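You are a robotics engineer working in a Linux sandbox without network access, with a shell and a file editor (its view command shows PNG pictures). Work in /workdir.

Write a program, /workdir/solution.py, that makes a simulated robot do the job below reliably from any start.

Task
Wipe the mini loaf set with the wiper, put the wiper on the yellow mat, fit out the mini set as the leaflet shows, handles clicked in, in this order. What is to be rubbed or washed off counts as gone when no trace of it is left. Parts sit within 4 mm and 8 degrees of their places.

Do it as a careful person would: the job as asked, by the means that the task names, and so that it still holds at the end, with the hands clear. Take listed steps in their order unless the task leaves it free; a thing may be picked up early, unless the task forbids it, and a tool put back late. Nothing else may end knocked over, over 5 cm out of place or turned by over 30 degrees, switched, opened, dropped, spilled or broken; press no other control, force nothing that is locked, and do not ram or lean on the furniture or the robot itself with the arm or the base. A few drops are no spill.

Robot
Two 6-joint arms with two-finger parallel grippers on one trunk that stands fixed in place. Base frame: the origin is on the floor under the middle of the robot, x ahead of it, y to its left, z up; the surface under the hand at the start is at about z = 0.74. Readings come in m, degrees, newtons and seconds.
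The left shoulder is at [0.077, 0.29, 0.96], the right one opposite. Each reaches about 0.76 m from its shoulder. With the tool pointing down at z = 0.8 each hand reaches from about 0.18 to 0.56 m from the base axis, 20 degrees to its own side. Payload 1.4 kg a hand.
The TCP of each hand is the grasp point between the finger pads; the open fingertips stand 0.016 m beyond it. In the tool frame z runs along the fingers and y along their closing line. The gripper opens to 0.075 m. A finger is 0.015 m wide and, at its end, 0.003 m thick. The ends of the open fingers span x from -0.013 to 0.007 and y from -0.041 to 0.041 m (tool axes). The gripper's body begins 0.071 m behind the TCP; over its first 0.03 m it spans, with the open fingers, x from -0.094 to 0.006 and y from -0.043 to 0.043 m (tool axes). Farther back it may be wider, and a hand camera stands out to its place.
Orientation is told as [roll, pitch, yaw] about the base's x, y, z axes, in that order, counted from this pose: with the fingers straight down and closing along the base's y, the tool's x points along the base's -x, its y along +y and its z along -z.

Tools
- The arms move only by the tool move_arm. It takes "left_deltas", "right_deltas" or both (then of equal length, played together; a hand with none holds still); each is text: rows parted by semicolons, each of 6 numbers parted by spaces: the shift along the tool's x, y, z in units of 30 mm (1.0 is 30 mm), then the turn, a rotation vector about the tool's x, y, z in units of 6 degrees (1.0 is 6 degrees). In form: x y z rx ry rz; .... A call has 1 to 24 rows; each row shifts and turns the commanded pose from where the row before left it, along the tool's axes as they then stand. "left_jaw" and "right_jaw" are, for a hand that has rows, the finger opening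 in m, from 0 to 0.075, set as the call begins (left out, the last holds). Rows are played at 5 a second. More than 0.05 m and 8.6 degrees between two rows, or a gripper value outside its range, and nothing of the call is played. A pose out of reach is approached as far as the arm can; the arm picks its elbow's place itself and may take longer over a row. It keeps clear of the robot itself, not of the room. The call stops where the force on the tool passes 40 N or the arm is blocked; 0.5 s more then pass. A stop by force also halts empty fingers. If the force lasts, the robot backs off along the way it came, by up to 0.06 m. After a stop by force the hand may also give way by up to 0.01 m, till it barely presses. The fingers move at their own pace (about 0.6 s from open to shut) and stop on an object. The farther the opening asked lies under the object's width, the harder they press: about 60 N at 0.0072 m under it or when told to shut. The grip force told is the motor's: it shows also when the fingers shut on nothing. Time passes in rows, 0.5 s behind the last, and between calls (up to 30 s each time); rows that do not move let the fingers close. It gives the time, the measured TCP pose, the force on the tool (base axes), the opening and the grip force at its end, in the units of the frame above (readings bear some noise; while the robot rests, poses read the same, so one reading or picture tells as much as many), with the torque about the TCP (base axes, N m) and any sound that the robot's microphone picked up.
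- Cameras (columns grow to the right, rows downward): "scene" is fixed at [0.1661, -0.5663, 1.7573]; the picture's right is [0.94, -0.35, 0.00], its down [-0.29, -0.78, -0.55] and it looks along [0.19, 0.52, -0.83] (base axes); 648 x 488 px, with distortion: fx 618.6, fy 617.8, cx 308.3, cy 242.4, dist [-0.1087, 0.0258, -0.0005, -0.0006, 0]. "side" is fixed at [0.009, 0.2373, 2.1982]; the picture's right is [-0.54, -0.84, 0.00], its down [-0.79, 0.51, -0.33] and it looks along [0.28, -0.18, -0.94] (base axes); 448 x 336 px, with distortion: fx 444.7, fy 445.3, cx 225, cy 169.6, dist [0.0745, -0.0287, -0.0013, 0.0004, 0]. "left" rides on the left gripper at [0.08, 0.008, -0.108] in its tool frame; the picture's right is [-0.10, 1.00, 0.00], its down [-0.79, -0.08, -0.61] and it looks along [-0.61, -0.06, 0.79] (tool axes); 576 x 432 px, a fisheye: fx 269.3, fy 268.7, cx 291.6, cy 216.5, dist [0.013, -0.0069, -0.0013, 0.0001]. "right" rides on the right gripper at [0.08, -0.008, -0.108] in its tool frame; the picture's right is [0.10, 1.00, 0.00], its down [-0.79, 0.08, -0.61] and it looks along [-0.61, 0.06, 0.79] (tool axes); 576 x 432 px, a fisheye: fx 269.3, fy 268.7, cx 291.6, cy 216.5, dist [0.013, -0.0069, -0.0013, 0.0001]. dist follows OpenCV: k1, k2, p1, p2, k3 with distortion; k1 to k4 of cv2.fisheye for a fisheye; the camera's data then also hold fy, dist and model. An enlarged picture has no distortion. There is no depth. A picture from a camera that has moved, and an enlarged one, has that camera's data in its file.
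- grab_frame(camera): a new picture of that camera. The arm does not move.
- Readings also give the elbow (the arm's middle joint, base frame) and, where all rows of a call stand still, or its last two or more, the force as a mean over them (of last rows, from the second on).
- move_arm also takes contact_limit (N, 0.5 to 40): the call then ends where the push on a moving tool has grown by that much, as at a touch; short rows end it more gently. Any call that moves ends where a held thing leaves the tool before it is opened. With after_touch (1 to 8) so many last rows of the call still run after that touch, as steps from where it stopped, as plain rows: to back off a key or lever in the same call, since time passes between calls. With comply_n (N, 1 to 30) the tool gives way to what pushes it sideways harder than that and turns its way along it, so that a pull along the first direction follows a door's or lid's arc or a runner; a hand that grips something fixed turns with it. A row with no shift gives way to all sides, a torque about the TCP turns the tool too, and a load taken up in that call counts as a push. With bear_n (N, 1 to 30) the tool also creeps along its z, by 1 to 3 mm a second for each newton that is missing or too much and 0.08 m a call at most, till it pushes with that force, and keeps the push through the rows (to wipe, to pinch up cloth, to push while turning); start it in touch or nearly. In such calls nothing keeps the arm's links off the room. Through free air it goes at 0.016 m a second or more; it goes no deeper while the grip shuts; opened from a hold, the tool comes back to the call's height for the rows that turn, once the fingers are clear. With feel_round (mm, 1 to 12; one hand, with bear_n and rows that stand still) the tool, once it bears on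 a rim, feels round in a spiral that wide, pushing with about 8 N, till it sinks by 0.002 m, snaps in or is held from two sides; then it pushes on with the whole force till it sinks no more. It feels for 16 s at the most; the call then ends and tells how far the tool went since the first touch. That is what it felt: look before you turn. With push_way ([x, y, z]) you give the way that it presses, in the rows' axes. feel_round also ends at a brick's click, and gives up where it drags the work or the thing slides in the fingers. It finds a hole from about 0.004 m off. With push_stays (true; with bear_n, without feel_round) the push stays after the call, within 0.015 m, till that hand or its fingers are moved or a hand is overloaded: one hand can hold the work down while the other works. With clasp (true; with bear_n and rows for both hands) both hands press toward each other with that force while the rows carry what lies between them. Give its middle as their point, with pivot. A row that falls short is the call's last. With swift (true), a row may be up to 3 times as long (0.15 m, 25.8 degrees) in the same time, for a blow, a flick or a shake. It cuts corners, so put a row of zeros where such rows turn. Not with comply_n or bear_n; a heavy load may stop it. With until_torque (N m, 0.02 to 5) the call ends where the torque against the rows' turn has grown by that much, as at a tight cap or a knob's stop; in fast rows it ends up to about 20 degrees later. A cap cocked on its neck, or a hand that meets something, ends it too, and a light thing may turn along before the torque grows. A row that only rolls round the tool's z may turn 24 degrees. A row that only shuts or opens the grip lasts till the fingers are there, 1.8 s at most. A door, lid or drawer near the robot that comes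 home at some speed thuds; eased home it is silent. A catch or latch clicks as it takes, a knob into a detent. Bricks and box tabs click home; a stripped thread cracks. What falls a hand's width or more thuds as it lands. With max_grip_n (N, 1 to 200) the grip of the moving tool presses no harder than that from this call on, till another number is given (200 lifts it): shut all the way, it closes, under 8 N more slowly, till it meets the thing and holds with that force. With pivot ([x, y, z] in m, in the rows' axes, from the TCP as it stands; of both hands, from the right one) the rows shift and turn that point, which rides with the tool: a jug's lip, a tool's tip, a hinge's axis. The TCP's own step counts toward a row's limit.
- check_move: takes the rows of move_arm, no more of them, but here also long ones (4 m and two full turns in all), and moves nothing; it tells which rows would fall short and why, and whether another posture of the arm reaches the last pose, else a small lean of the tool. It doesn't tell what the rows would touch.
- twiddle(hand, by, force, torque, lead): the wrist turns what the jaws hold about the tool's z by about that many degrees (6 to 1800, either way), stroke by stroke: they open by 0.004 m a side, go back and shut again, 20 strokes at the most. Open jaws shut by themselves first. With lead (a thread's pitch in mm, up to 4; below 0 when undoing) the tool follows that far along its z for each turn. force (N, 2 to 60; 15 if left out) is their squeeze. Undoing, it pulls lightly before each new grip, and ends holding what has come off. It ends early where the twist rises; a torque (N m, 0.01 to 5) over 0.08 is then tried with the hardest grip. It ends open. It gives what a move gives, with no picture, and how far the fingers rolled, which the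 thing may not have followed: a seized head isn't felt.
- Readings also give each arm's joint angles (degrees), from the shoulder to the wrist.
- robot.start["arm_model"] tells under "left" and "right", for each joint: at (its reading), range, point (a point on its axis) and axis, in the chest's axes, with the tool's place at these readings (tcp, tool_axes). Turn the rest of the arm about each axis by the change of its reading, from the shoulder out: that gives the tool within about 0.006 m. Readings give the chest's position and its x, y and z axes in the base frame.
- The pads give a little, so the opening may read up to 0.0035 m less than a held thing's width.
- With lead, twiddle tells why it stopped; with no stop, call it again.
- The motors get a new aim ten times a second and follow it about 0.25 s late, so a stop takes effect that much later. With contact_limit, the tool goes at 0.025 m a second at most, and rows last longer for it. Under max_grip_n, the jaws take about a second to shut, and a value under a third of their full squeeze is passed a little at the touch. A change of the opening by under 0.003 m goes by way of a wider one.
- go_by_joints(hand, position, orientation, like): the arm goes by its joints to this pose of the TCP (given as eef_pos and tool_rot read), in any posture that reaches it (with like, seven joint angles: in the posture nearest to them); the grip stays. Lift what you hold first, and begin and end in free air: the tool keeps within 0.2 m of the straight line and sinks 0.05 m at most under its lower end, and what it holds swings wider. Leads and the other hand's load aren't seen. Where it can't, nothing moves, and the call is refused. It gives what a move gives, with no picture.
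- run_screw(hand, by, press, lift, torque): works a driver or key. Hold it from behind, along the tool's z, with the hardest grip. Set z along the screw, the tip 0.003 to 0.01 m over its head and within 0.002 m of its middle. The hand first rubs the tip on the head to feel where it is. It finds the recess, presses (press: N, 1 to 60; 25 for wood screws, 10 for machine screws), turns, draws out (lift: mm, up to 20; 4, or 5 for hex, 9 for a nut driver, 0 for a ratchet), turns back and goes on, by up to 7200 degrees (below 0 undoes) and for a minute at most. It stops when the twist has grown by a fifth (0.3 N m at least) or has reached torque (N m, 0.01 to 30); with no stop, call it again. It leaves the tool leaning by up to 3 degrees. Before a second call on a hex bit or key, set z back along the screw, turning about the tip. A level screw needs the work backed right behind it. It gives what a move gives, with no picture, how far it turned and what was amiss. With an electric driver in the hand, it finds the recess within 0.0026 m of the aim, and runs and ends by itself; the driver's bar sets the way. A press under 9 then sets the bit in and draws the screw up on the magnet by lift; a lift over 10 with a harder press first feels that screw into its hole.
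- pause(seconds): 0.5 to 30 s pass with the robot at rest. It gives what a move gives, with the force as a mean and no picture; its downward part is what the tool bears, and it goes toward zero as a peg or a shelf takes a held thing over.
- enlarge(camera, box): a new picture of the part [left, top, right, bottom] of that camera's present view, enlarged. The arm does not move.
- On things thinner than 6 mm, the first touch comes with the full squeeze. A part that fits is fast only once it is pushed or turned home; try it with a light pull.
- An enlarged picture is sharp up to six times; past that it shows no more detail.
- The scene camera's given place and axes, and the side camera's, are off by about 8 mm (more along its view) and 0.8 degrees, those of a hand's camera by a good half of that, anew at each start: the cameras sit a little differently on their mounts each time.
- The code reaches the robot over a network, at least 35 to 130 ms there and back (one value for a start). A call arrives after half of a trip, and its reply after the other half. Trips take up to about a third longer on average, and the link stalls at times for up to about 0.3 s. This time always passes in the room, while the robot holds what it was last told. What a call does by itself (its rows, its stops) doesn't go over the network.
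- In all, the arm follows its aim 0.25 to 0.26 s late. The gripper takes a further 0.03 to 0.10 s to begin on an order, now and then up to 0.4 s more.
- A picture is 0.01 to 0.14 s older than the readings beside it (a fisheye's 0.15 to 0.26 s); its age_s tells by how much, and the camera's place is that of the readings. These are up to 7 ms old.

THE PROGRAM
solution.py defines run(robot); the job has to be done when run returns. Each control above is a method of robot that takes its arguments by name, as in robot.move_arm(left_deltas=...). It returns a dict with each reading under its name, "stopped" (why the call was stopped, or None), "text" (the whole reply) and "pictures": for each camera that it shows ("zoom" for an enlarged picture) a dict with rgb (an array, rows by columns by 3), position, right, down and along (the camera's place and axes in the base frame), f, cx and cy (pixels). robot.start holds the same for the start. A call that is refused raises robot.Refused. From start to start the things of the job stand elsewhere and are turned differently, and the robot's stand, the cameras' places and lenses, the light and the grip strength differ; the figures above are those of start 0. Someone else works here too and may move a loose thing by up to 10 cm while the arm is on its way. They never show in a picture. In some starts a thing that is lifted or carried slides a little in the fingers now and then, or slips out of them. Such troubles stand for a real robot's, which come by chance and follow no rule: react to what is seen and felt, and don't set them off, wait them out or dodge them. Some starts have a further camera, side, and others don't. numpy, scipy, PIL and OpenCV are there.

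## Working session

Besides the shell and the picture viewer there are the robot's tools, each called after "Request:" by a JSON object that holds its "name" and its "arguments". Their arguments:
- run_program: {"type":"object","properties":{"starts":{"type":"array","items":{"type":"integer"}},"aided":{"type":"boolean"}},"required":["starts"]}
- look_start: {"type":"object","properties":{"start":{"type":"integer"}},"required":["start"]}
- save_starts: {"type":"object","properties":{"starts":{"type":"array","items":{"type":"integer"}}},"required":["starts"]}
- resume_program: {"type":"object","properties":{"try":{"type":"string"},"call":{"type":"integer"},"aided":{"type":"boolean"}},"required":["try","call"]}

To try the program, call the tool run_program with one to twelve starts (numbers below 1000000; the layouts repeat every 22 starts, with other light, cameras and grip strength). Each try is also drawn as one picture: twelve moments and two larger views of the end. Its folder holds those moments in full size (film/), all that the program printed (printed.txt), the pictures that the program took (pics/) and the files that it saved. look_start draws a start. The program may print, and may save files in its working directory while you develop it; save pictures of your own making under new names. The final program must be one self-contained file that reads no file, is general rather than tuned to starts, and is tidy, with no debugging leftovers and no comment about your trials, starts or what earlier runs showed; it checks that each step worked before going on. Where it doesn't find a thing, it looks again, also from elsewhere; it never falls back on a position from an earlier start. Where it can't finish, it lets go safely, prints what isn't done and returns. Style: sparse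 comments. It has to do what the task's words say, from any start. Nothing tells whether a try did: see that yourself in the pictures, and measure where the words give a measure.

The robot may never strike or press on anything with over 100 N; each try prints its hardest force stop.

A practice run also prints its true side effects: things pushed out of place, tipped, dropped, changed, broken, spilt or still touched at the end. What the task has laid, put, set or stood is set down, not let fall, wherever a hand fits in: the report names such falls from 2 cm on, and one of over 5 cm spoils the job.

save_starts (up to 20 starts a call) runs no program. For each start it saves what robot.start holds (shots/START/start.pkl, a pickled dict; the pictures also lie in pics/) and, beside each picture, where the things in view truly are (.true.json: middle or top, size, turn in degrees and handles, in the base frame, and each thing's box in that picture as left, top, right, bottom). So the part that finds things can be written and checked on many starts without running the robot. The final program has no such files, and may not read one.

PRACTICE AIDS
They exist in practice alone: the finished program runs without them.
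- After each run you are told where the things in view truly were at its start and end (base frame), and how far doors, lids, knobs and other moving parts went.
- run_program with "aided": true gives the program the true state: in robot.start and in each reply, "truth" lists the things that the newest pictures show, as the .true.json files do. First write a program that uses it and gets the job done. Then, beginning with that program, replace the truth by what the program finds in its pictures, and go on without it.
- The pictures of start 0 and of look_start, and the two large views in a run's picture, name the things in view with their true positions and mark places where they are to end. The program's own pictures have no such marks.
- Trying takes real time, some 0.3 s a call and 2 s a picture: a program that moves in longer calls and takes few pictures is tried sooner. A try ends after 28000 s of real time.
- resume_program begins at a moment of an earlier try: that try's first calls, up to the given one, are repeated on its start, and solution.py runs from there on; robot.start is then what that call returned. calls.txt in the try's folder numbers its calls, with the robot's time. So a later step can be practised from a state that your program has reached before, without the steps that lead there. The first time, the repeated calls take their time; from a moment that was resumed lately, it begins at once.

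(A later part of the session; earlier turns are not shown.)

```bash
        note('RECOVERED', thing.name, thing.holder and thing.holder.name, mmdeg(inv(flat(0, 0)) @ thing.pose))  # dev

    def toil(self, arm, thing, place, room):
        """The cost of each grip at each pose of a place, and the slant that goes with it."""
        ways, costs = place.origin @ place.steps @ (place.poses[:, None] @ place.slants)[:, :, None], []
        for grips in thing.kind.grips:
            poses = ways @ grips.poses[:, None, None, None]
            if thing.kind is HANDLE:
                poses = np.concatenate([poses, backed(poses[..., :1, :, :], np.array([[20], [45]]))], -3)
            costs.append(room.strain(arm, poses, grips.opening).max(-1) + grips.cost[:, None, None] / 2)
        cost = np.concatenate(costs) + (np.degrees(np.arccos(place.slants[:, 2, 2])) / 3) ** 2
        return cost.min(-1), cost.argmin(-1)

    def plan(self, thing, goal, stands=()):
        """The best route to the goal, or the first of two that lead there by way of a stand."""
        room, grips = self.room(thing), [(grips, pose) for grips in thing.kind.grips for pose in grips.poses]
        here = Place(None, thing.stance[None], LIFT, SLANTS if thing.slotted else STILL)
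        out, into = ([self.toil(arm, thing, place, room) for arm in self.arms] for place in (here, goal))
        take, bring = (np.array([cost.min(1) for cost, _ in ends]) for ends in (out, into))
        best = Route(np.inf, thing)
        for place in (goal, *stands):
            there = into if place is goal else [self.toil(arm, thing, place, room) for arm in self.arms]
            costs = np.array([cost for cost, _ in there])
            total = take[..., None] + costs
            if place is not goal:
                detour = norm((place.origin @ place.poses - thing.pose)[:, :2, 3], axis=1)
                total += 6 + (bring[..., None] + costs).min((0, 1)) + detour
            if total.size and total.min() < best.cost:
                a, g, p = np.unravel_index(total.argmin(), total.shape)
                best = Route(total.min(), thing, self.arms[a], *grips[g], here.slants[out[a][1][g, 0]],
                             place, place.poses[p], place.slants[there[a][1][g, p]])
            if not np.isfinite(take).any():
                break
        return best

    def on_bench(self, thing, poses):
        """Whether a thing at these poses keeps to the ground that the job's things took up at the start."""
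        P = apply(poses, thing.shape.corners().reshape(-1, 3))
        return (P[..., :2] @ self.bounds[:, :2].T + self.bounds[:, 2]).max((1, 2)) < 0.02

    def stands(self, thing):
        """Places where a thing can be put down to be gripped anew."""
        if thing.kind in (DIVIDER, HANDLE):
            return self.free_seats(thing.kind)
        poses = flat(*grid(np.arange(0.3, 0.62, 0.03), np.arange(-0.2, 0.5, 0.045), np.arange(-180, 180, 22.5)))
        poses = poses[self.on_bench(thing, poses)]
        return [Place(None, poses[Room(self.known(thing), 0).clearance(apply(poses, thing.shape.P[::3])) > 14], LIFT[::2])]

    def grasp(self, route):
        """Closes the fingers on a thing; False where it stands so differently that the route has to be planned anew."""
        arm, thing, grips = route.arm, route.thing, route.grips
        self.travel(arm, backed(thing.stance @ route.start @ route.grip, 45), grips.opening)
        if thing.holder is None:
            self.doubt(thing, carried(spread([4, 4, 0.4], [0.5, 0.5, 2]), frame(R=thing.pose[:3, :3].T)))
        if not self.look(arm, thing, *{thing.holder} - {None, self.set}) and not thing.traced:
            raise Astray(thing)
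        if np.any(np.greater(gap(route.source, thing.stance), (14, 8))):
            return False
        route.source, thing.traced = thing.stance, False
        pose = thing.stance @ route.start @ route.grip
        arm.line(backed(pose, 20))
        arm.reach(pose, 1.8, 2)
        note('grip at', mmdeg(inv(pose) @ arm.pose), arm.force)  # dev
        arm.jaws(0)
        note('shut', thing.name, arm.width, mmdeg(inv(pose) @ arm.pose))  # dev
        if not max(0.4 * grips.width, grips.width - 0.01) < arm.width < grips.width + 0.003:
            arm.jaws(grips.opening)
            arm.line(backed(pose, 50))
            raise Astray(thing)
        # the pads square the thing up; it keeps only its shift and turn in their plane
        slip = untwist(inv(arm.pose) @ thing.pose @ route.grip) * [1, 0, 1, 0, 1, 0]
        self.put(thing, twist(slip) @ inv(route.grip), spread(0.1, 0.1), arm)
        self.doubt_grip(thing, 1)
        arm.grip_width, arm.heard = grips.width, ''
        return True

    def carry(self, route, goal):
        """Lifts the thing, takes it to a pose of the tool and looks how it sits in the fingers there."""
        arm = route.arm
        start = arm.placed(arm.meant)
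        for z, step in ((22, 8), (50, 15)):
            arm.line(raised(start, z), step=step)
            self.check(arm)
        if getattr(self, 'trouble', None): self.trouble(self, route, goal)  # dev
        self.travel(arm, goal)
        self.look_held(arm)

    def doubt_grip(self, thing, mm):
        """Allows for sliding and turning between the pads, and for rolling where the thing is round."""
        self.doubt(thing, carried(spread([mm, 0.15, mm], [0.3, 1.3 * mm, 0.3]), inv(thing.place) @ offset(z=10)))
        if thing.kind is HANDLE:
            self.doubt(thing, carried(spread(0, [1.3 * mm, 0, 0]), offset(z=BAR_Z)))

    def look_held(self, arm):
        for mm in (1, 6):
            self.doubt_grip(arm.held, mm)
            seen = self.look(arm, arm.held)
            self.check(arm)
            if seen:
                return

    def release(self, route, cov):
        """Lets the thing go at its place and draws the hand up."""
        arm = route.arm
        arm.line(arm.pose, step=8, free=False)
        arm.jaws(route.grips.opening)
        self.put(route.thing, route.pose, cov, route.place.holder)
        arm.line(backed(arm.pose, 20), backed(arm.pose, 48), step=12)

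    def inspect(self, arm, thing):
        """Looks at a thing that was put down; what lies in a tin shows only from above."""
        if (thing.holder is not self.set or thing.kind in (LID, HANDLE)) and self.look(arm, thing):
            return
        if not any(self.look(other, thing) for other in self.overlooks(thing.points(), 2)):
            raise Astray(thing)

    def drag(self, lid, newtons):
        """Draws a lid within reach, with two fingertips pressed on its top; False where there is no way."""
        room, opening, shares = self.room(lid), 0.05, (0, 0.33, 0.67, 1)
        x, yaw, lean = grid((-20, 10, 35, 60), np.arange(-180, 180, 15), (20, 30, 38, 45))
        touches = tips(x, 0, 9.4 + 6 * np.sin(np.radians(lean)), yaw, lean)
        touches = touches[(np.abs(apply(touches, [[0, 0.03, 0.016], [0, -0.03, 0.016]])[..., 0]) < 0.075).all(1)]
        dx, dy, spin = grid(np.arange(-300, 0, 30), np.arange(-90, 91, 30), (-30, 0, 30))
        ways = offset(np.outer(dx, shares), np.outer(dy, shares)) @ upright(lid.pose) @ offset(R=turn('z', np.outer(spin, shares)))
        clear = Room(self.known(lid), 0).clearance(apply(ways, lid.shape.P[::3]))
        fine = (clear[:, 1:] > np.minimum(clear[:, :1], 12) - 1).all(1) & self.on_bench(lid, ways[:, -1])
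        if not fine.any():
            return False
        ways, effort, found = ways[fine], (np.hypot(dx, dy) / 60 + np.abs(spin) / 30)[fine], []
        for arm in self.arms:
            after = self.toil(arm, lid, Place(None, ways[:, -1], LIFT[::2]), room)[0].min(0)
            cost = room.strain(arm, ways @ touches[:, None, None], opening).max(-1) + 3 * after + effort
            cost += norm(touches[:, :2, 3], axis=1)[:, None] / 0.04
            t, w = np.unravel_index(cost.argmin(), cost.shape)
            found.append((cost[t, w], arm, touches[t], ways[w]))
        cost, arm, touch, way = min(found, key=lambda entry: entry[0])
        note('DRAG', arm.name, cost, apply(touch, [0, 0, 0.016]) * 1000, 180 - tilt_of(touch), way[0, :2, 3] * 1000, way[-1, :2, 3] * 1000, yaw_of(way[0]), yaw_of(way[-1]))  # dev
        if not np.isfinite(cost):
            return False
        self.travel(arm, raised(way[0] @ touch, 45), opening)
        self.doubt(lid, spread([4, 4, 0], [0, 0, 2]))
        if not self.look(arm, lid):
            raise Astray(lid)
        if gap(way[0], lid.pose)[0] < 12:
            arm.line(raised(way[0] @ touch, 4), step=12)
            for share in (0.3, 1):
                arm.line(way[0] @ touch, step=4, free=False, force=-share * newtons * UP)
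            note('drag press', arm.force, (arm.pose - way[0] @ touch)[:3, 3] * 1000)  # dev
            start, pull = arm.pose, unit(way[-1, :3, 3] - way[0, :3, 3])
            arm.line(*way[1:] @ touch, step=10, free=False, force=newtons * (0.3 * pull - UP))
            note('dragged', arm.force, (arm.pose - way[-1] @ touch)[:3, 3] * 1000)  # dev
            moved = arm.pose @ inv(start) @ way[0]
            self.put(lid, flat(*moved[:2, 3], yaw_of(moved)), spread([8, 8, 0.3], [0.1, 0.1, 5]))
            arm.line(arm.pose, free=False)
            arm.line(raised(arm.pose, 60))
            self.inspect(arm, lid)
        return True
EOF
cat > src/i_wipe.py <<'EOF'


# ---------------------------------------------------------------- wiping

TINS = (PITCH, 0.0, -PITCH)
ACROSS = [1, 0, -1, 0, 1, 0, -1]
LANES = [(1, 0), (0, 0), (-1, 0), (-1, 1), (0, 1), *[(1, j) for j in ACROSS], (0, -1), *[(-1, -j) for j in ACROSS], (0, 0)]
CLOTH_OPENING, CLOTH_WIDTH = 0.06, 0.002
SET_PLAY = spread([1.2, 1.2, 0], [0, 0, 0.3])


def blots(rgb):
    """How much darker each cell of a tin's floor is than its surroundings, less the shading along the walls."""
    light = cv2.GaussianBlur(np.log(rgb.astype(np.float32).mean(2) + 10), (0, 0), 1.4)
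    for size in ((1, 41), (41, 1)):
        light = light - ndimage.median_filter(light, size, mode='mirror')
    return -light


class Wiper(Hands):

    def strokes(self, arm, tin):
        """Tool poses with the fingertips on the middle, the sides and the corners of a tin's floor, and their cost."""
        yaw, lean, roll, share = grid((-20, -10, 0, 10, 20), np.arange(0, 37, 4), np.arange(-18, 19, 3), (1, 0.88, 0.75))
        room, poses, total = self.room(), {}, 0.0
        for i, j in set(LANES):
            x, y = 60 * i * share, 18 * j * share
            T = self.set.pose @ tips(x, tin + y, TIN_Z + 7, yaw, lean, roll)
            cost = (room.strain(arm, T, 0.003, -3) + 40 * (1 - share) + (yaw / 15) ** 2
                    + ((lean - 18 - 15 * i) / 10) ** 2 + ((roll - 9 * j) / 8) ** 2)
            best = cost.argmin()
            poses[i, j], total = raised(T[best], -7), total + cost[best]
        return poses, total

    def reaching(self, arm, middle, height):
        """The best pose with the open fingertips at a height and near a point, and its cost."""
        shifts = np.array([0, -12, 12, -24, 24, -38, 38])
        x, y, yaw, lean = grid(shifts, shifts, np.arange(-90, 91, 15), (8, 18, 28, 36, 43, 49))
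        T, room = tips(middle[0] / MM + x, middle[1] / MM + y, TABLE / MM + height, yaw, lean), self.room(self.mat)
        cost = sum(room.strain(arm, raised(T, z), CLOTH_OPENING) for z in (6, 60)) / 2
        cost += (yaw / 45) ** 2 + ((lean - 15) / 20) ** 2 + np.hypot(x, y) / 8
        return cost.min(), T[cost.argmin()]

    def find_cloth(self):
        for view, _ in self.lookouts():
            cells = self.cloth_cells(view)
            if cells is not None:
                return cells
        raise Stuck('the wiper is nowhere to be seen')

    def take_cloth(self, arm, cells):
        """Pinches the cloth up by its middle; False where that fails or is too far for this arm."""
        for _ in range(3):
            cost, pose = self.reaching(arm, cells.mean(0), 4)
            note('pinch', arm.name, cost, cells.mean(0) * 1000, len(cells), pose[:3, 3] * 1000, yaw_of(pose @ HALF_TURN), 180 - tilt_of(pose))  # dev
            if not np.isfinite(cost):
                return False
            self.travel(arm, raised(pose, 75), 0.075)
            view = self.picture(arm)
            self.see(view, self.set)
            near = self.cloth_cells(view)
            note('cloth near', None if near is None else (near.mean(0) * 1000, len(near)), view=view)  # dev
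            if near is None:
                return False
            if norm(near.mean(0) - cells.mean(0)) < 0.025:
                arm.line(raised(pose, 10), jaw=CLOTH_OPENING)
                arm.line(raised(pose, -8), step=6, free=False)
                arm.send([arm.command] * 4, 0)
                arm.line(raised(pose, 30), raised(pose, 110))
                note('pinched', arm.width)  # dev
                arm.grip_width, arm.heard = CLOTH_WIDTH, ''
                self.put(self.cloth, np.eye(4), ON_TABLE, arm)
                self.check(arm)
                return True
            cells = near
        return False

    def lay_cloth(self, arm, shift=(0, 0, 0)):
        """Lays the cloth on the mat, as near to a point shifted from its middle as the arm gets."""
        pose = self.reaching(arm, self.mat.pose[:3, 3] + shift, 16)[1]
        note('lay', arm.name, pose[:3, 3] * 1000, yaw_of(pose @ HALF_TURN), 180 - tilt_of(pose))  # dev
        self.travel(arm, raised(pose, 90))
        arm.line(pose)
        self.check(arm)
        arm.send([arm.command] * 3, CLOTH_OPENING)
        self.lose(self.cloth)
        arm.line(raised(pose, 80), jaw=0.075)

    def move_cloth(self, cells, shift=(0, 0, 0)):
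        """Takes the cloth to the mat with the arm that does it best."""
        arm = min(self.arms, key=lambda arm: self.reaching(arm, cells.mean(0), 4)[0] + min(20, self.reaching(arm, self.mat.pose[:3, 3], 16)[0]))
        try:
            if self.take_cloth(arm, cells):
                self.lay_cloth(arm, shift)
        except Astray:
            self.drop(self.cloth)

    def scrub(self, arm, tin):
        poses = self.strokes(arm, tin)[0]
        self.travel(arm, raised(poses[0, 0], 115))
        arm.line(raised(poses[0, 0], 4))
        for way in (1, -1):
            self.check(arm)
            goals = [raised(offset(*self.set.pose[:3, :2] @ [12 * i, 14 * j * way]) @ poses[i, j * way], -9) for i, j in LANES]
            arm.line(*goals, step=14, free=False)
            note('wiped', arm.force, arm.width)  # dev
            self.doubt(self.set, SET_PLAY)
        self.check(arm)
        arm.line(raised(poses[0, 0], 30), raised(poses[0, 0], 125))

    def scrub_all(self, tins):
        """Each tin is scrubbed by the arm that reaches it best; the right one leaves the cloth where the left gets it."""
        arms = {tin: min(self.arms, key=lambda arm: self.strokes(arm, tin)[1]) for tin in tins}
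        note('wipers', [arm.name for arm in arms.values()])  # dev
        handover = (-0.025, 0.04, 0) if self.mat.pose[1, 3] < -0.24 else (0, 0, 0)
        for _ in range(8):
            arm, cells = self.right if self.right in arms.values() else self.left, self.find_cloth()
            if self.reaching(arm, cells.mean(0), 4)[0] > 14 and self.share_on_mat(cells) < 0.5:
                self.move_cloth(cells, handover)
                continue
            try:
                if self.take_cloth(arm, cells):
                    for tin in [tin for tin in arms if arms[tin] is arm]:
                        self.scrub(arm, tin)
                        del arms[tin]
                    self.lay_cloth(arm, handover if arms else (0, 0, 0))
                elif arm is self.left:
                    self.move_cloth(self.find_cloth(), handover)
            except Astray:
                self.drop(self.cloth)
                checkpoint(self, 'cloth astray')  # dev
            if not arms:
                return
        raise Stuck('the wiper cannot be held')

    def share_on_mat(self, cells):
        return (np.abs(apply(inv(self.mat.pose), cells)[:, :2]) < self.mat.shape.halves[0, :2]).all(1).mean()

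    def stow_cloth(self):
        for needed in (0.92, 0.92, 0.8, 0.7, 0.6):
            cells = self.find_cloth()
            note('on mat', self.share_on_mat(cells), cells.mean(0) * 1000, len(cells))  # dev
            if self.share_on_mat(cells) > needed:
                return
            self.move_cloth(cells)
        raise Stuck('the wiper does not stay on the mat')

    def stained(self, tin):
        def floor(inset, cell):
            area = np.array([inset - TIN_X, TIN_X - inset, tin + inset - TIN_Y, tin + TIN_Y - inset])
            return apply(self.set.pose, level_grid(area * MM, TIN_Z * MM, cell * MM))

        for arm in self.overlooks(floor(1, 10.7).reshape(-1, 3), 2):
            view = self.picture(arm)
            self.see_fingers(view)
            self.see(view, self.set)
            view = self.picture(arm, floor(0, 5).reshape(-1, 3))
            self.see(view, self.set)
            dark = blots(view.colours(apply(inv(arm.camera), floor(3.5, 0.5)))[0])
            cv2.imwrite('tin%03d_%d.png' % (DEV['calls'], tin), view.colours(apply(inv(arm.camera), floor(-5, 0.5)))[0][::-1, :, ::-1])  # dev
            note('stain', tin, '%.3f' % dark.max(), (dark > 0.02).sum(), (dark > 0.03).sum())  # dev
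            if (dark > 0.03).sum() < 25:
                return False
        return True

    def wipe(self):
        dirty = TINS
        for _ in range(3):
            self.scrub_all(dirty)
            self.stow_cloth()
            dirty = [tin for tin in dirty if self.stained(tin)]
            if not dirty:
                return
        print('Dark traces still show in %d of the tins after three wipes.' % len(dirty))
EOF
cat > src/j_job.py <<'EOF'


# ---------------------------------------------------------------- fitting out

FLOOR_Z, LID_Z, NOSE = TIN_Z + 6, 50.0, 84.5
RACK_DEPTH, SLOT_DEPTH, SOCKET_DEPTH = 14.0, 17.8, 22.0
IN_SET = spread([1.2, 1.2, 0.7], [0.8, 0.8, 1.2])
IN_SLOT = spread([0.8, 0.8, 0.4], [0.4, 4, 1.2])


def both_ways(T):
    return np.array([T, T @ HALF_TURN])


def rises(*mm):
    return offset(z=np.array(mm))


class Job(Wiper):

    def survey(self):
        self.park(*self.arms)
        things = [self.set, *self.floors, self.rack, *self.lids]
        if not self.find(things):
            missing = {thing.name for thing in things if thing.place is None} or {'mat'}
            raise Stuck('not found: ' + ', '.join(missing))
        for thing, place in zip(self.dividers + self.handles, np.r_[SLOTS, HOLES]):
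            self.put(thing, place, IN_SLOT if thing.kind is DIVIDER else spread([0.6, 0.6, 0.3], [3, 0.3, 1]), self.rack)
        for floor in self.floors:
            if Room([self.mat], 0).clearance(floor.points()) < 6:
                self.doubt(floor, spread([1, 1, 2], [2.5, 1.5, 0]))
        for arm in self.arms:
            middle = self.set.pose[1, 3] / 2
            for x, y, z, yaw, lean, jaw in ((0.4, 0.12, 0.92, -15, 10, 0.075), (0.48, 0.04, 0.88, -80, 25, 0.03)):
                self.travel(arm, tool([x, middle + y * arm.side, z], yaw * arm.side, lean), jaw)
                view = self.picture(arm)
                self.see_fingers(view)
                for thing in (self.set, *self.floors):
                    self.see(view, thing)
        corners = [apply(thing.pose, thing.shape.corners()).reshape(-1, 3) for thing in (self.mat, *things[1:])]
        self.bounds = ConvexHull(np.concatenate(corners)[:, :2]).equations

    def lower(self, route, *heights, x=0.0, y=0.0):
        for z in heights:
            route.arm.line(route.at(x, y, z), step=9)
            note('lower', route.thing.name, z, route.miss(), route.arm.force)  # dev
            self.check(route.arm)

    def press(self, route, z, x=0.0, y=0.0, newtons=0.0):
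        """Aims below what the thing may meet, and tells how high it stays."""
        route.arm.line(route.at(x, y, z), step=5, free=False, force=-newtons * UP)
        note('press', route.thing.name, z, newtons, route.miss(), route.arm.force)  # dev
        self.check(route.arm)
        return route.miss()[2]

    def enter(self, route):
        """Brings a divider into its slot or a handle into its sockets, trying round the place until it goes in."""
        arm, thing, depth = route.arm, route.thing, route.place.depth
        shifts = [(0, 0), (0, 0), (1.6, 0), (-1.6, 0), (0, 2), (0, -2), (3, 0), (-3, 0)]
        self.carry(route, route.at(z=depth + (35 if thing.kind is DIVIDER else 25)))
        for x, y in shifts:
            if thing.kind is DIVIDER:
                self.lower(route, depth + 15, x=x, y=y)
            arm.reach(route.at(x, y, depth + 8), 1.5, 2)
            self.check(arm)
            self.doubt_grip(thing, 0.7)
            view = self.picture(arm, np.r_[thing.points(), thing.points() - 0.014 * UP])
            self.see(view, thing)
            self.see(view, route.place.holder)
            self.lower(route, depth + 4, depth + 1.5, x=x, y=y)
            if self.press(route, depth - 12, x, y) < depth - 5:
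                self.press(route, -2, x / 2, y / 2)
                return True
        return False

    def set_down(self, route):
        """Puts a thing on the table, into a tin, a slot or the rack; False where it is still held."""
        if route.place.depth:
            if not self.enter(route):
                return False
        else:
            self.carry(route, route.at(z=62 if route.place.holder else 25))
            self.lower(route, *(25, 8) if route.place.holder else (6,))
            self.press(route, -4)
        self.release(route, IN_SLOT if route.place.depth else IN_SET if route.place.holder else ON_TABLE)
        return True

    def put_back(self, route):
        place = Place(None, route.source[None])
        for seat in self.free_seats(route.thing.kind):
            if gap(seat.origin @ seat.poses[0], route.source)[0] < 5:
                place = seat
        route.place, route.end = place, route.start
        route.pose = min(place.poses, key=lambda pose: gap(place.origin @ pose, route.source)[1])
        if not self.set_down(route):
            self.release(route, IN_SLOT)

    def slide_lid(self, route):
        """Hooks the lid's nose, which has no lips, over the rim from one side, and pushes the lid home from there."""
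        arm, lid = route.arm, route.thing

        def nose(x, y, z, dip=2.0, roll=0.0):
            slant = turn('x', roll) @ turn('y', dip)
            return route.place.origin @ route.pose @ offset(x, y, z, slant) @ offset(-NOSE) @ inv(lid.place)

        def nose_at():
            self.check(arm)
            note('nose', mmdeg(inv(route.place.origin @ route.pose) @ lid.pose @ offset(NOSE)), arm.force)  # dev
            return apply(inv(route.place.origin @ route.pose) @ lid.pose, [NOSE * MM, 0, 0]) / MM

        def hook(x, side):
            arm.line(nose(x, 3.5 * side, 22, roll=-5 * side))
            arm.reach(nose(x, 3.5 * side, 14, roll=-5 * side), 2)
            nose_at()  # dev
            arm.line(nose(x, 3.5 * side, 0, roll=-5 * side), step=4, free=False)
            nose_at()  # dev
            arm.line(nose(x, -6 * side, -1, roll=-5 * side), nose(x, -4 * side, -4), nose(x, 0, -5), step=3, free=False)
            self.look_held(arm)
            if abs(nose_at()[2]) < 3.5:
                arm.line(nose(-55, 0, -5, 1.5), nose(-40, 0, -4, 1), step=6, free=False)
                if nose_at()[0] > -52:
                    return True
            arm.line(nose(x - 8, 0, 0), nose(x - 8, 0, 18), step=6, free=False)
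            self.look_held(arm)
            return False

        if not route.engaged():
            self.carry(route, nose(-74, 0, 24))
            if not any(hook(x, side) for x, side in ((-74, 1), (-74, -1), (-76, 1), (-71, -1), (-72, 1))):
                return False
        ahead = nose_at()[0]
        way = [nose(x, 0, z, dip) for x, z, dip in ((-20, -3, 0.5), (30, -2, 0)) if x > ahead]
        arm.line(*way, nose(NOSE + 8, 0, 0, 0), step=10, free=False)
        for beyond in (16, 26):
            if nose_at()[0] < NOSE - 1.5:
                arm.line(nose(NOSE + beyond, 0, 0, 0), step=6, free=False)
        self.release(route, IN_SET)
        self.doubt(self.set, SET_PLAY)
        return True

    def click_handle(self, route):
        arm = route.arm
        if not route.engaged() and not self.enter(route):
            return False
        for newtons in (3, 6, 9, 13, 18, 24):
            if 'snap' in arm.heard or self.press(route, -2, newtons=newtons) < -12:
                break
        if 'snap' not in arm.heard and route.miss()[2] < -12:
            arm.line(arm.pose, free=False)
            return False
        self.release(route, IN_SET)
        route.thing.clicked = arm.heard.rfind('snap') > arm.heard.rfind('pop')
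        return True

    def choose(self, things, goal):
        routes = [self.plan(thing, goal) for thing in things]
        route = min(routes, key=lambda route: route.cost)
        if route.cost > 6 and not (route.arm and route.engaged()):
            routes = [self.plan(thing, goal, self.stands(thing)) for thing in things]
            route = min(routes, key=lambda route: route.cost)
        note_route(route, routes, goal)  # dev
        return route

    def fit(self, things, goal, insert):
        """Brings one of the things to the goal and sees to it that it sits there."""
        for attempt in range(14):
            things = [thing for thing in things if not thing.done]
            for thing in things:
                if goal.holds(thing) and (thing.clicked or thing.kind is not HANDLE):
                    note('SITS', thing.name, min((mmdeg(inv(goal.origin @ T) @ thing.pose) for T in goal.poses), key=norm))  # dev
                    thing.done = True
                    return
            try:
                route = self.choose(things, goal)
                if route.cost > 14 and route.thing.kind is LID:
                    if self.drag(min(things, key=lambda lid: lid.pose[0, 3]), min(9 + 4 * attempt, 20)):
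                        continue
                if not route.arm:
                    break
                if self.grasp(route):
                    self.route = route; checkpoint(self, 'grasped')  # dev
                    things = [route.thing]
                    if not (insert if route.place is goal else self.set_down)(route):
                        self.put_back(route)
                    self.inspect(route.arm, route.thing)
            except Astray as astray:
                self.recover(astray.thing)
        raise Stuck('a %s does not go to its place' % things[0].name)

    def fit_all(self, things, goals, spare, insert):
        self.seats[things[0].kind] = goals + spare
        for goal in goals:
            if not any(thing.done and goal.holds(thing) for thing in things):
                self.fit(things, goal, insert)

    def fit_floors(self):
        tins = [Place(self.set, both_ways(offset(0, tin, TIN_Z)), rises(0, 25, 62)) for tin in TINS]
        self.fit_all(self.floors, tins, [], self.set_down)

    def fit_dividers(self):
        floors = sorted((floor.place for floor in self.floors), key=lambda T: -T[1, 3])
        slots = [Place(self.set, both_ways(flat(*T[:2, 3], yaw_of(T), FLOOR_Z * MM)), rises(0, 22, 53), SLANTS, SLOT_DEPTH) for T in floors]
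        rack = [Place(self.rack, both_ways(T), LIFT, SLANTS, RACK_DEPTH) for T in SLOTS]
        self.fit_all(self.dividers, slots, rack, self.set_down)

    def fit_lids(self):
        way = offset(np.array([0, 0, -85, -154]), 0, np.array([48, 0, 0, 25]))
        self.fit_all(self.lids, [Place(self.set, offset(0, tin, LID_Z)[None], way) for tin in TINS], [], self.slide_lid)

    def fit_handles(self):
        ends = [Place(self.set, both_ways(offset(0, y, SOCKET_Z - SOCKET_DEPTH)), rises(0, 22, 48), depth=SOCKET_DEPTH)
                for y in (SOCKET_Y, -SOCKET_Y)]
        rack = [Place(self.rack, both_ways(T), depth=RACK_DEPTH) for T in HOLES]
        self.fit_all(self.handles, ends, rack, self.click_handle)

    def review(self):
        """Looks at what shows of the finished work, and mends what has come out of place."""
        for thing in self.lids + self.handles:
            self.doubt(thing, IN_SET)
        for side in (1, -1):
            group = [thing for thing in self.lids + self.handles if (thing.place[1, 3] * side > 0.02 * side)]
            unseen = list(group)
            for arm in self.overlooks(np.concatenate([thing.points() for thing in group]), 2):
                view = self.picture(arm)
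                self.see(view, self.set)
                unseen = [thing for thing in unseen if not self.see(view, thing)]
                if not unseen:
                    break
            for thing in unseen:
                self.recover(thing)
        for thing in self.lids + self.handles:
            thing.done = any(seat.holder is self.set and seat.holds(thing) for seat in self.seats[thing.kind])
        note('REVIEW', [thing.done for thing in self.lids + self.handles])  # dev
        self.fit_lids()
        self.fit_handles()
        self.stow_cloth()

    def withdraw(self):
        for arm in self.arms:
            if arm.held:
                arm.jaws(0.075)
                self.drop(arm.held)
        self.park(*self.arms)
EOF
cat > src/k_run.py <<'EOF'


def run(robot):
    job = Job(robot)
    steps = [('finding the things', job.survey), ('wiping, and the wiper on the mat', job.wipe),
             ('the false floors', job.fit_floors), ('the dividers', job.fit_dividers), ('the lids', job.fit_lids),
             ('the handles', job.fit_handles), ('the last check', job.review)]
    try:
        while steps:
            steps[0][1]()
            steps.pop(0)
    except (Stuck, robot.Refused) as reason:
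        print('Stopped: %s. Not done: %s.' % (reason, '; '.join(name for name, _ in steps)))
    job.withdraw()
EOF
cat > mk <<'EOF'
#!/bin/bash
cd /workdir
if [ "$1" = final ]; then cat src/[a-y]_*.py | grep -v '# dev$' > solution.py; else cat src/[a-z]_*.py "$@" > solution.py; fi
python3 -m py_compile solution.py && wc -l solution.py
EOF
python3 - <<'EOF'
import re
p='/workdir/fake.py'; s=open(p).read()
s=s.replace("job.press=lambda route,z,x=0,y=0:","job.press=lambda route,z,x=0,y=0,newtons=0:")
i=s.index("    def thick(n):")
s=s[:i]+'''    def thick(n):
        a=job.left if n=='left' else job.right
        f=sys._getframe()
        while f and 'grips' not in f.f_locals: f=f.f_back
        return f.f_locals['grips'].width if f else 0.003
    r.thick=thick
    job.stained=lambda tin: [job.overlooks(apply(job.set.pose,level_grid(np.array([-70,70,tin-27,tin+27])*MM,TIN_Z*MM,0.0107)).reshape(-1,3)).__next__(),False][1]
    job.slide_lid=lambda route:(job.carry(route,route.at(-154,0,24)),route.arm.line(route.at()),job.release(route,IN_SET),True)[3]
    return job
'''
open(p,'w').write(s)
EOF
./py w/s3.py 12 wipe fit_floors fit_dividers fit_lids fit_handles 2>&1 | grep -vE 'travel|lower|press|grip at|shut' | cut -c1-200
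```

```text
0 0s wipers ['left', 'left', 'left']
6 7s pinch left 0.35908760875496254 [ 385. -118.  750.] 1 [ 380.22 -116.72  759.22] -14.999999999999993 18.0
10 14s cloth near (array([ 385., -118.,  750.]), 1) [v010_1]
14 21s pinched 0.003
20 47s wiped [0 0 0] 0.003
24 65s wiped [0 0 0] 0.003
31 92s wiped [0 0 0] 0.003
35 110s wiped [0 0 0] 0.003
42 137s wiped [0 0 0] 0.003
46 155s wiped [0 0 0] 0.003
47 158s lay left [ 377.49 -118.    770.13] 7.946914805911897e-15 28.0
55 174s on mat 1.0 [ 385. -118.  750.] 1
55 174s overlook left 3.1 -40 0 185 90
56 177s overlook left 0.6 -40 0 220 90
57 179s overlook left 1.1 -75 0 220 72
===== wipe 14.13843321800232
58 180s ROUTE false floor left [0.8, 0.8, 0.8] direct from [356.  20. 740.] -175 tip [ 0.  0. 13.] dir [ 0.    0.34 -0.94] slant 0 0 to [ 0.  98.   7.5] 180
73 202s overlook left 1.1 -40 35 185 -90
74 204s SITS false floor [0. 0. 0. 0. 0. 0.]
74 204s ROUTE false floor left [0.4, 0.3] direct from [365. 122. 740.] 162 tip [ 0.  0. 13.] dir [ 0.    0.45 -0.89] slant 0 0 to [0.  0.  7.5] 180
87 221s overlook left 1.4 -75 35 185 -90
88 223s SITS false floor [0. 0. 0. 0. 0. 0.]
88 223s ROUTE false floor left [1.7] direct from [360. 242. 740.] 179 tip [ 0.  0. 16.] dir [ 0.    0.54 -0.84] slant 0 0 to [  0.  -98.    7.5] 180
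101 240s overlook left 4.5 -110 35 220 -72
102 242s SITS false floor [0. 0. 0. 0. 0. 0.]
===== fit_floors 1.6971139907836914
102 242s ROUTE divider left [5.3, inf, inf] direct from [522. -74. 744.] 0 tip [ 0.  0. 26.] dir [ 0.   -0.66 -0.75] slant 3 3 to [ 0.  98.  13.5] 0
120 261s overlook left 26.4 -75 70 220 -90
121 263s SITS divider [0. 0. 0. 0. 0. 0.]
121 263s ROUTE divider right [11.4, 13.3] stand from [560. -74. 744.] 0 tip [ 0.  0. 26.] dir [ 0.    0.57 -0.82] slant 3 0 to [-38.   0.   4.] 0
143 291s ROUTE divider left [3.3] direct from [522. -74. 744.] 0 tip [ 0.  0. 26.] dir [ 0.   -0.66 -0.75] slant 3 0 to [ 0.   0.  13.5] 0
165 322s overlook left 26.5 -75 70 220 -54
166 324s SITS divider [0. 0. 0. 0. 0. 0.]
166 324s ROUTE divider right [13.4] stand from [598. -74. 744.] 0 tip [ 5.74  0.   31.81] dir [ 0.57  0.   -0.82] slant 0 0 to [-38.   0.   4.] 0
188 352s ROUTE divider left [3.4] direct from [522. -74. 744.] 0 tip [ 0.  0. 26.] dir [ 0.   -0.66 -0.75] slant 3 0 to [  0.  -98.   13.5] 0
210 382s overlook left 26.8 -110 70 220 -72
211 384s SITS divider [0. 0. 0. 0. 0. 0.]
===== fit_dividers 3.594965934753418
211 384s ROUTE lid left [1.3, 1.3, inf] direct from [341. 451. 740.] -98 tip [-82.3   0.   15.5] dir [ 0.    0.14 -0.99] slant 0 0 to [ 0. 98. 50.] 0
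222 403s SITS lid [0. 0. 0. 0. 0. 0.]
222 403s ROUTE lid left [6.5, inf] stand from [460. 429. 740.] -87 tip [-82.3   0.   15.5] dir [ 0.    0.28 -0.96] slant 0 0 to [390. 430. 740.] -158
234 420s ROUTE lid left [0.3] direct from [390. 430. 740.] -158 tip [-82.3   0.   15.5] dir [ 0.   -0.28 -0.96] slant 0 0 to [ 0.  0. 50.] 0
248 447s SITS lid [0. 0. 0. 0. 0. 0.]
248 447s ROUTE none
248 447s DRAG left 2.863641662525381 [-20.     0.    13.64] 45.0 [640. 457.] [490. 457.] 160.0 160.0
253 457s dragged [0 0 0] [-58.64 -16.51 -43.48]
255 460s ROUTE lid left [0.1] direct from [477.28 451.09 740.  ] 161 tip [-82.3   0.   15.5] dir [ 0.   -0.42 -0.91] slant 0 0 to [  0. -98.  50.] 0
267 482s SITS lid [0. 0. 0. 0. 0. 0.]
===== fit_lids 4.595158100128174
267 482s ROUTE handle left [1.0, 4.5] direct from [ 560. -144.  744.] 0 tip [ 8.59 -5.74 52.41] dir [ 0.62 -0.45 -0.65] slant 0 0 to [  0.  151.9  24.7] 0
284 503s SITS handle [0. 0. 0. 0. 0. 0.]
284 503s ROUTE handle right [0.1] direct from [ 560. -186.  744.] 0 tip [ 5.85  3.42 51.2 ] dir [ 0.47  0.3  -0.83] slant 0 0 to [   0.  -151.9   24.7] 0
304 528s SITS handle [0. 0. 0. 0. 0. 0.]
===== fit_handles 0.7194950580596924
```

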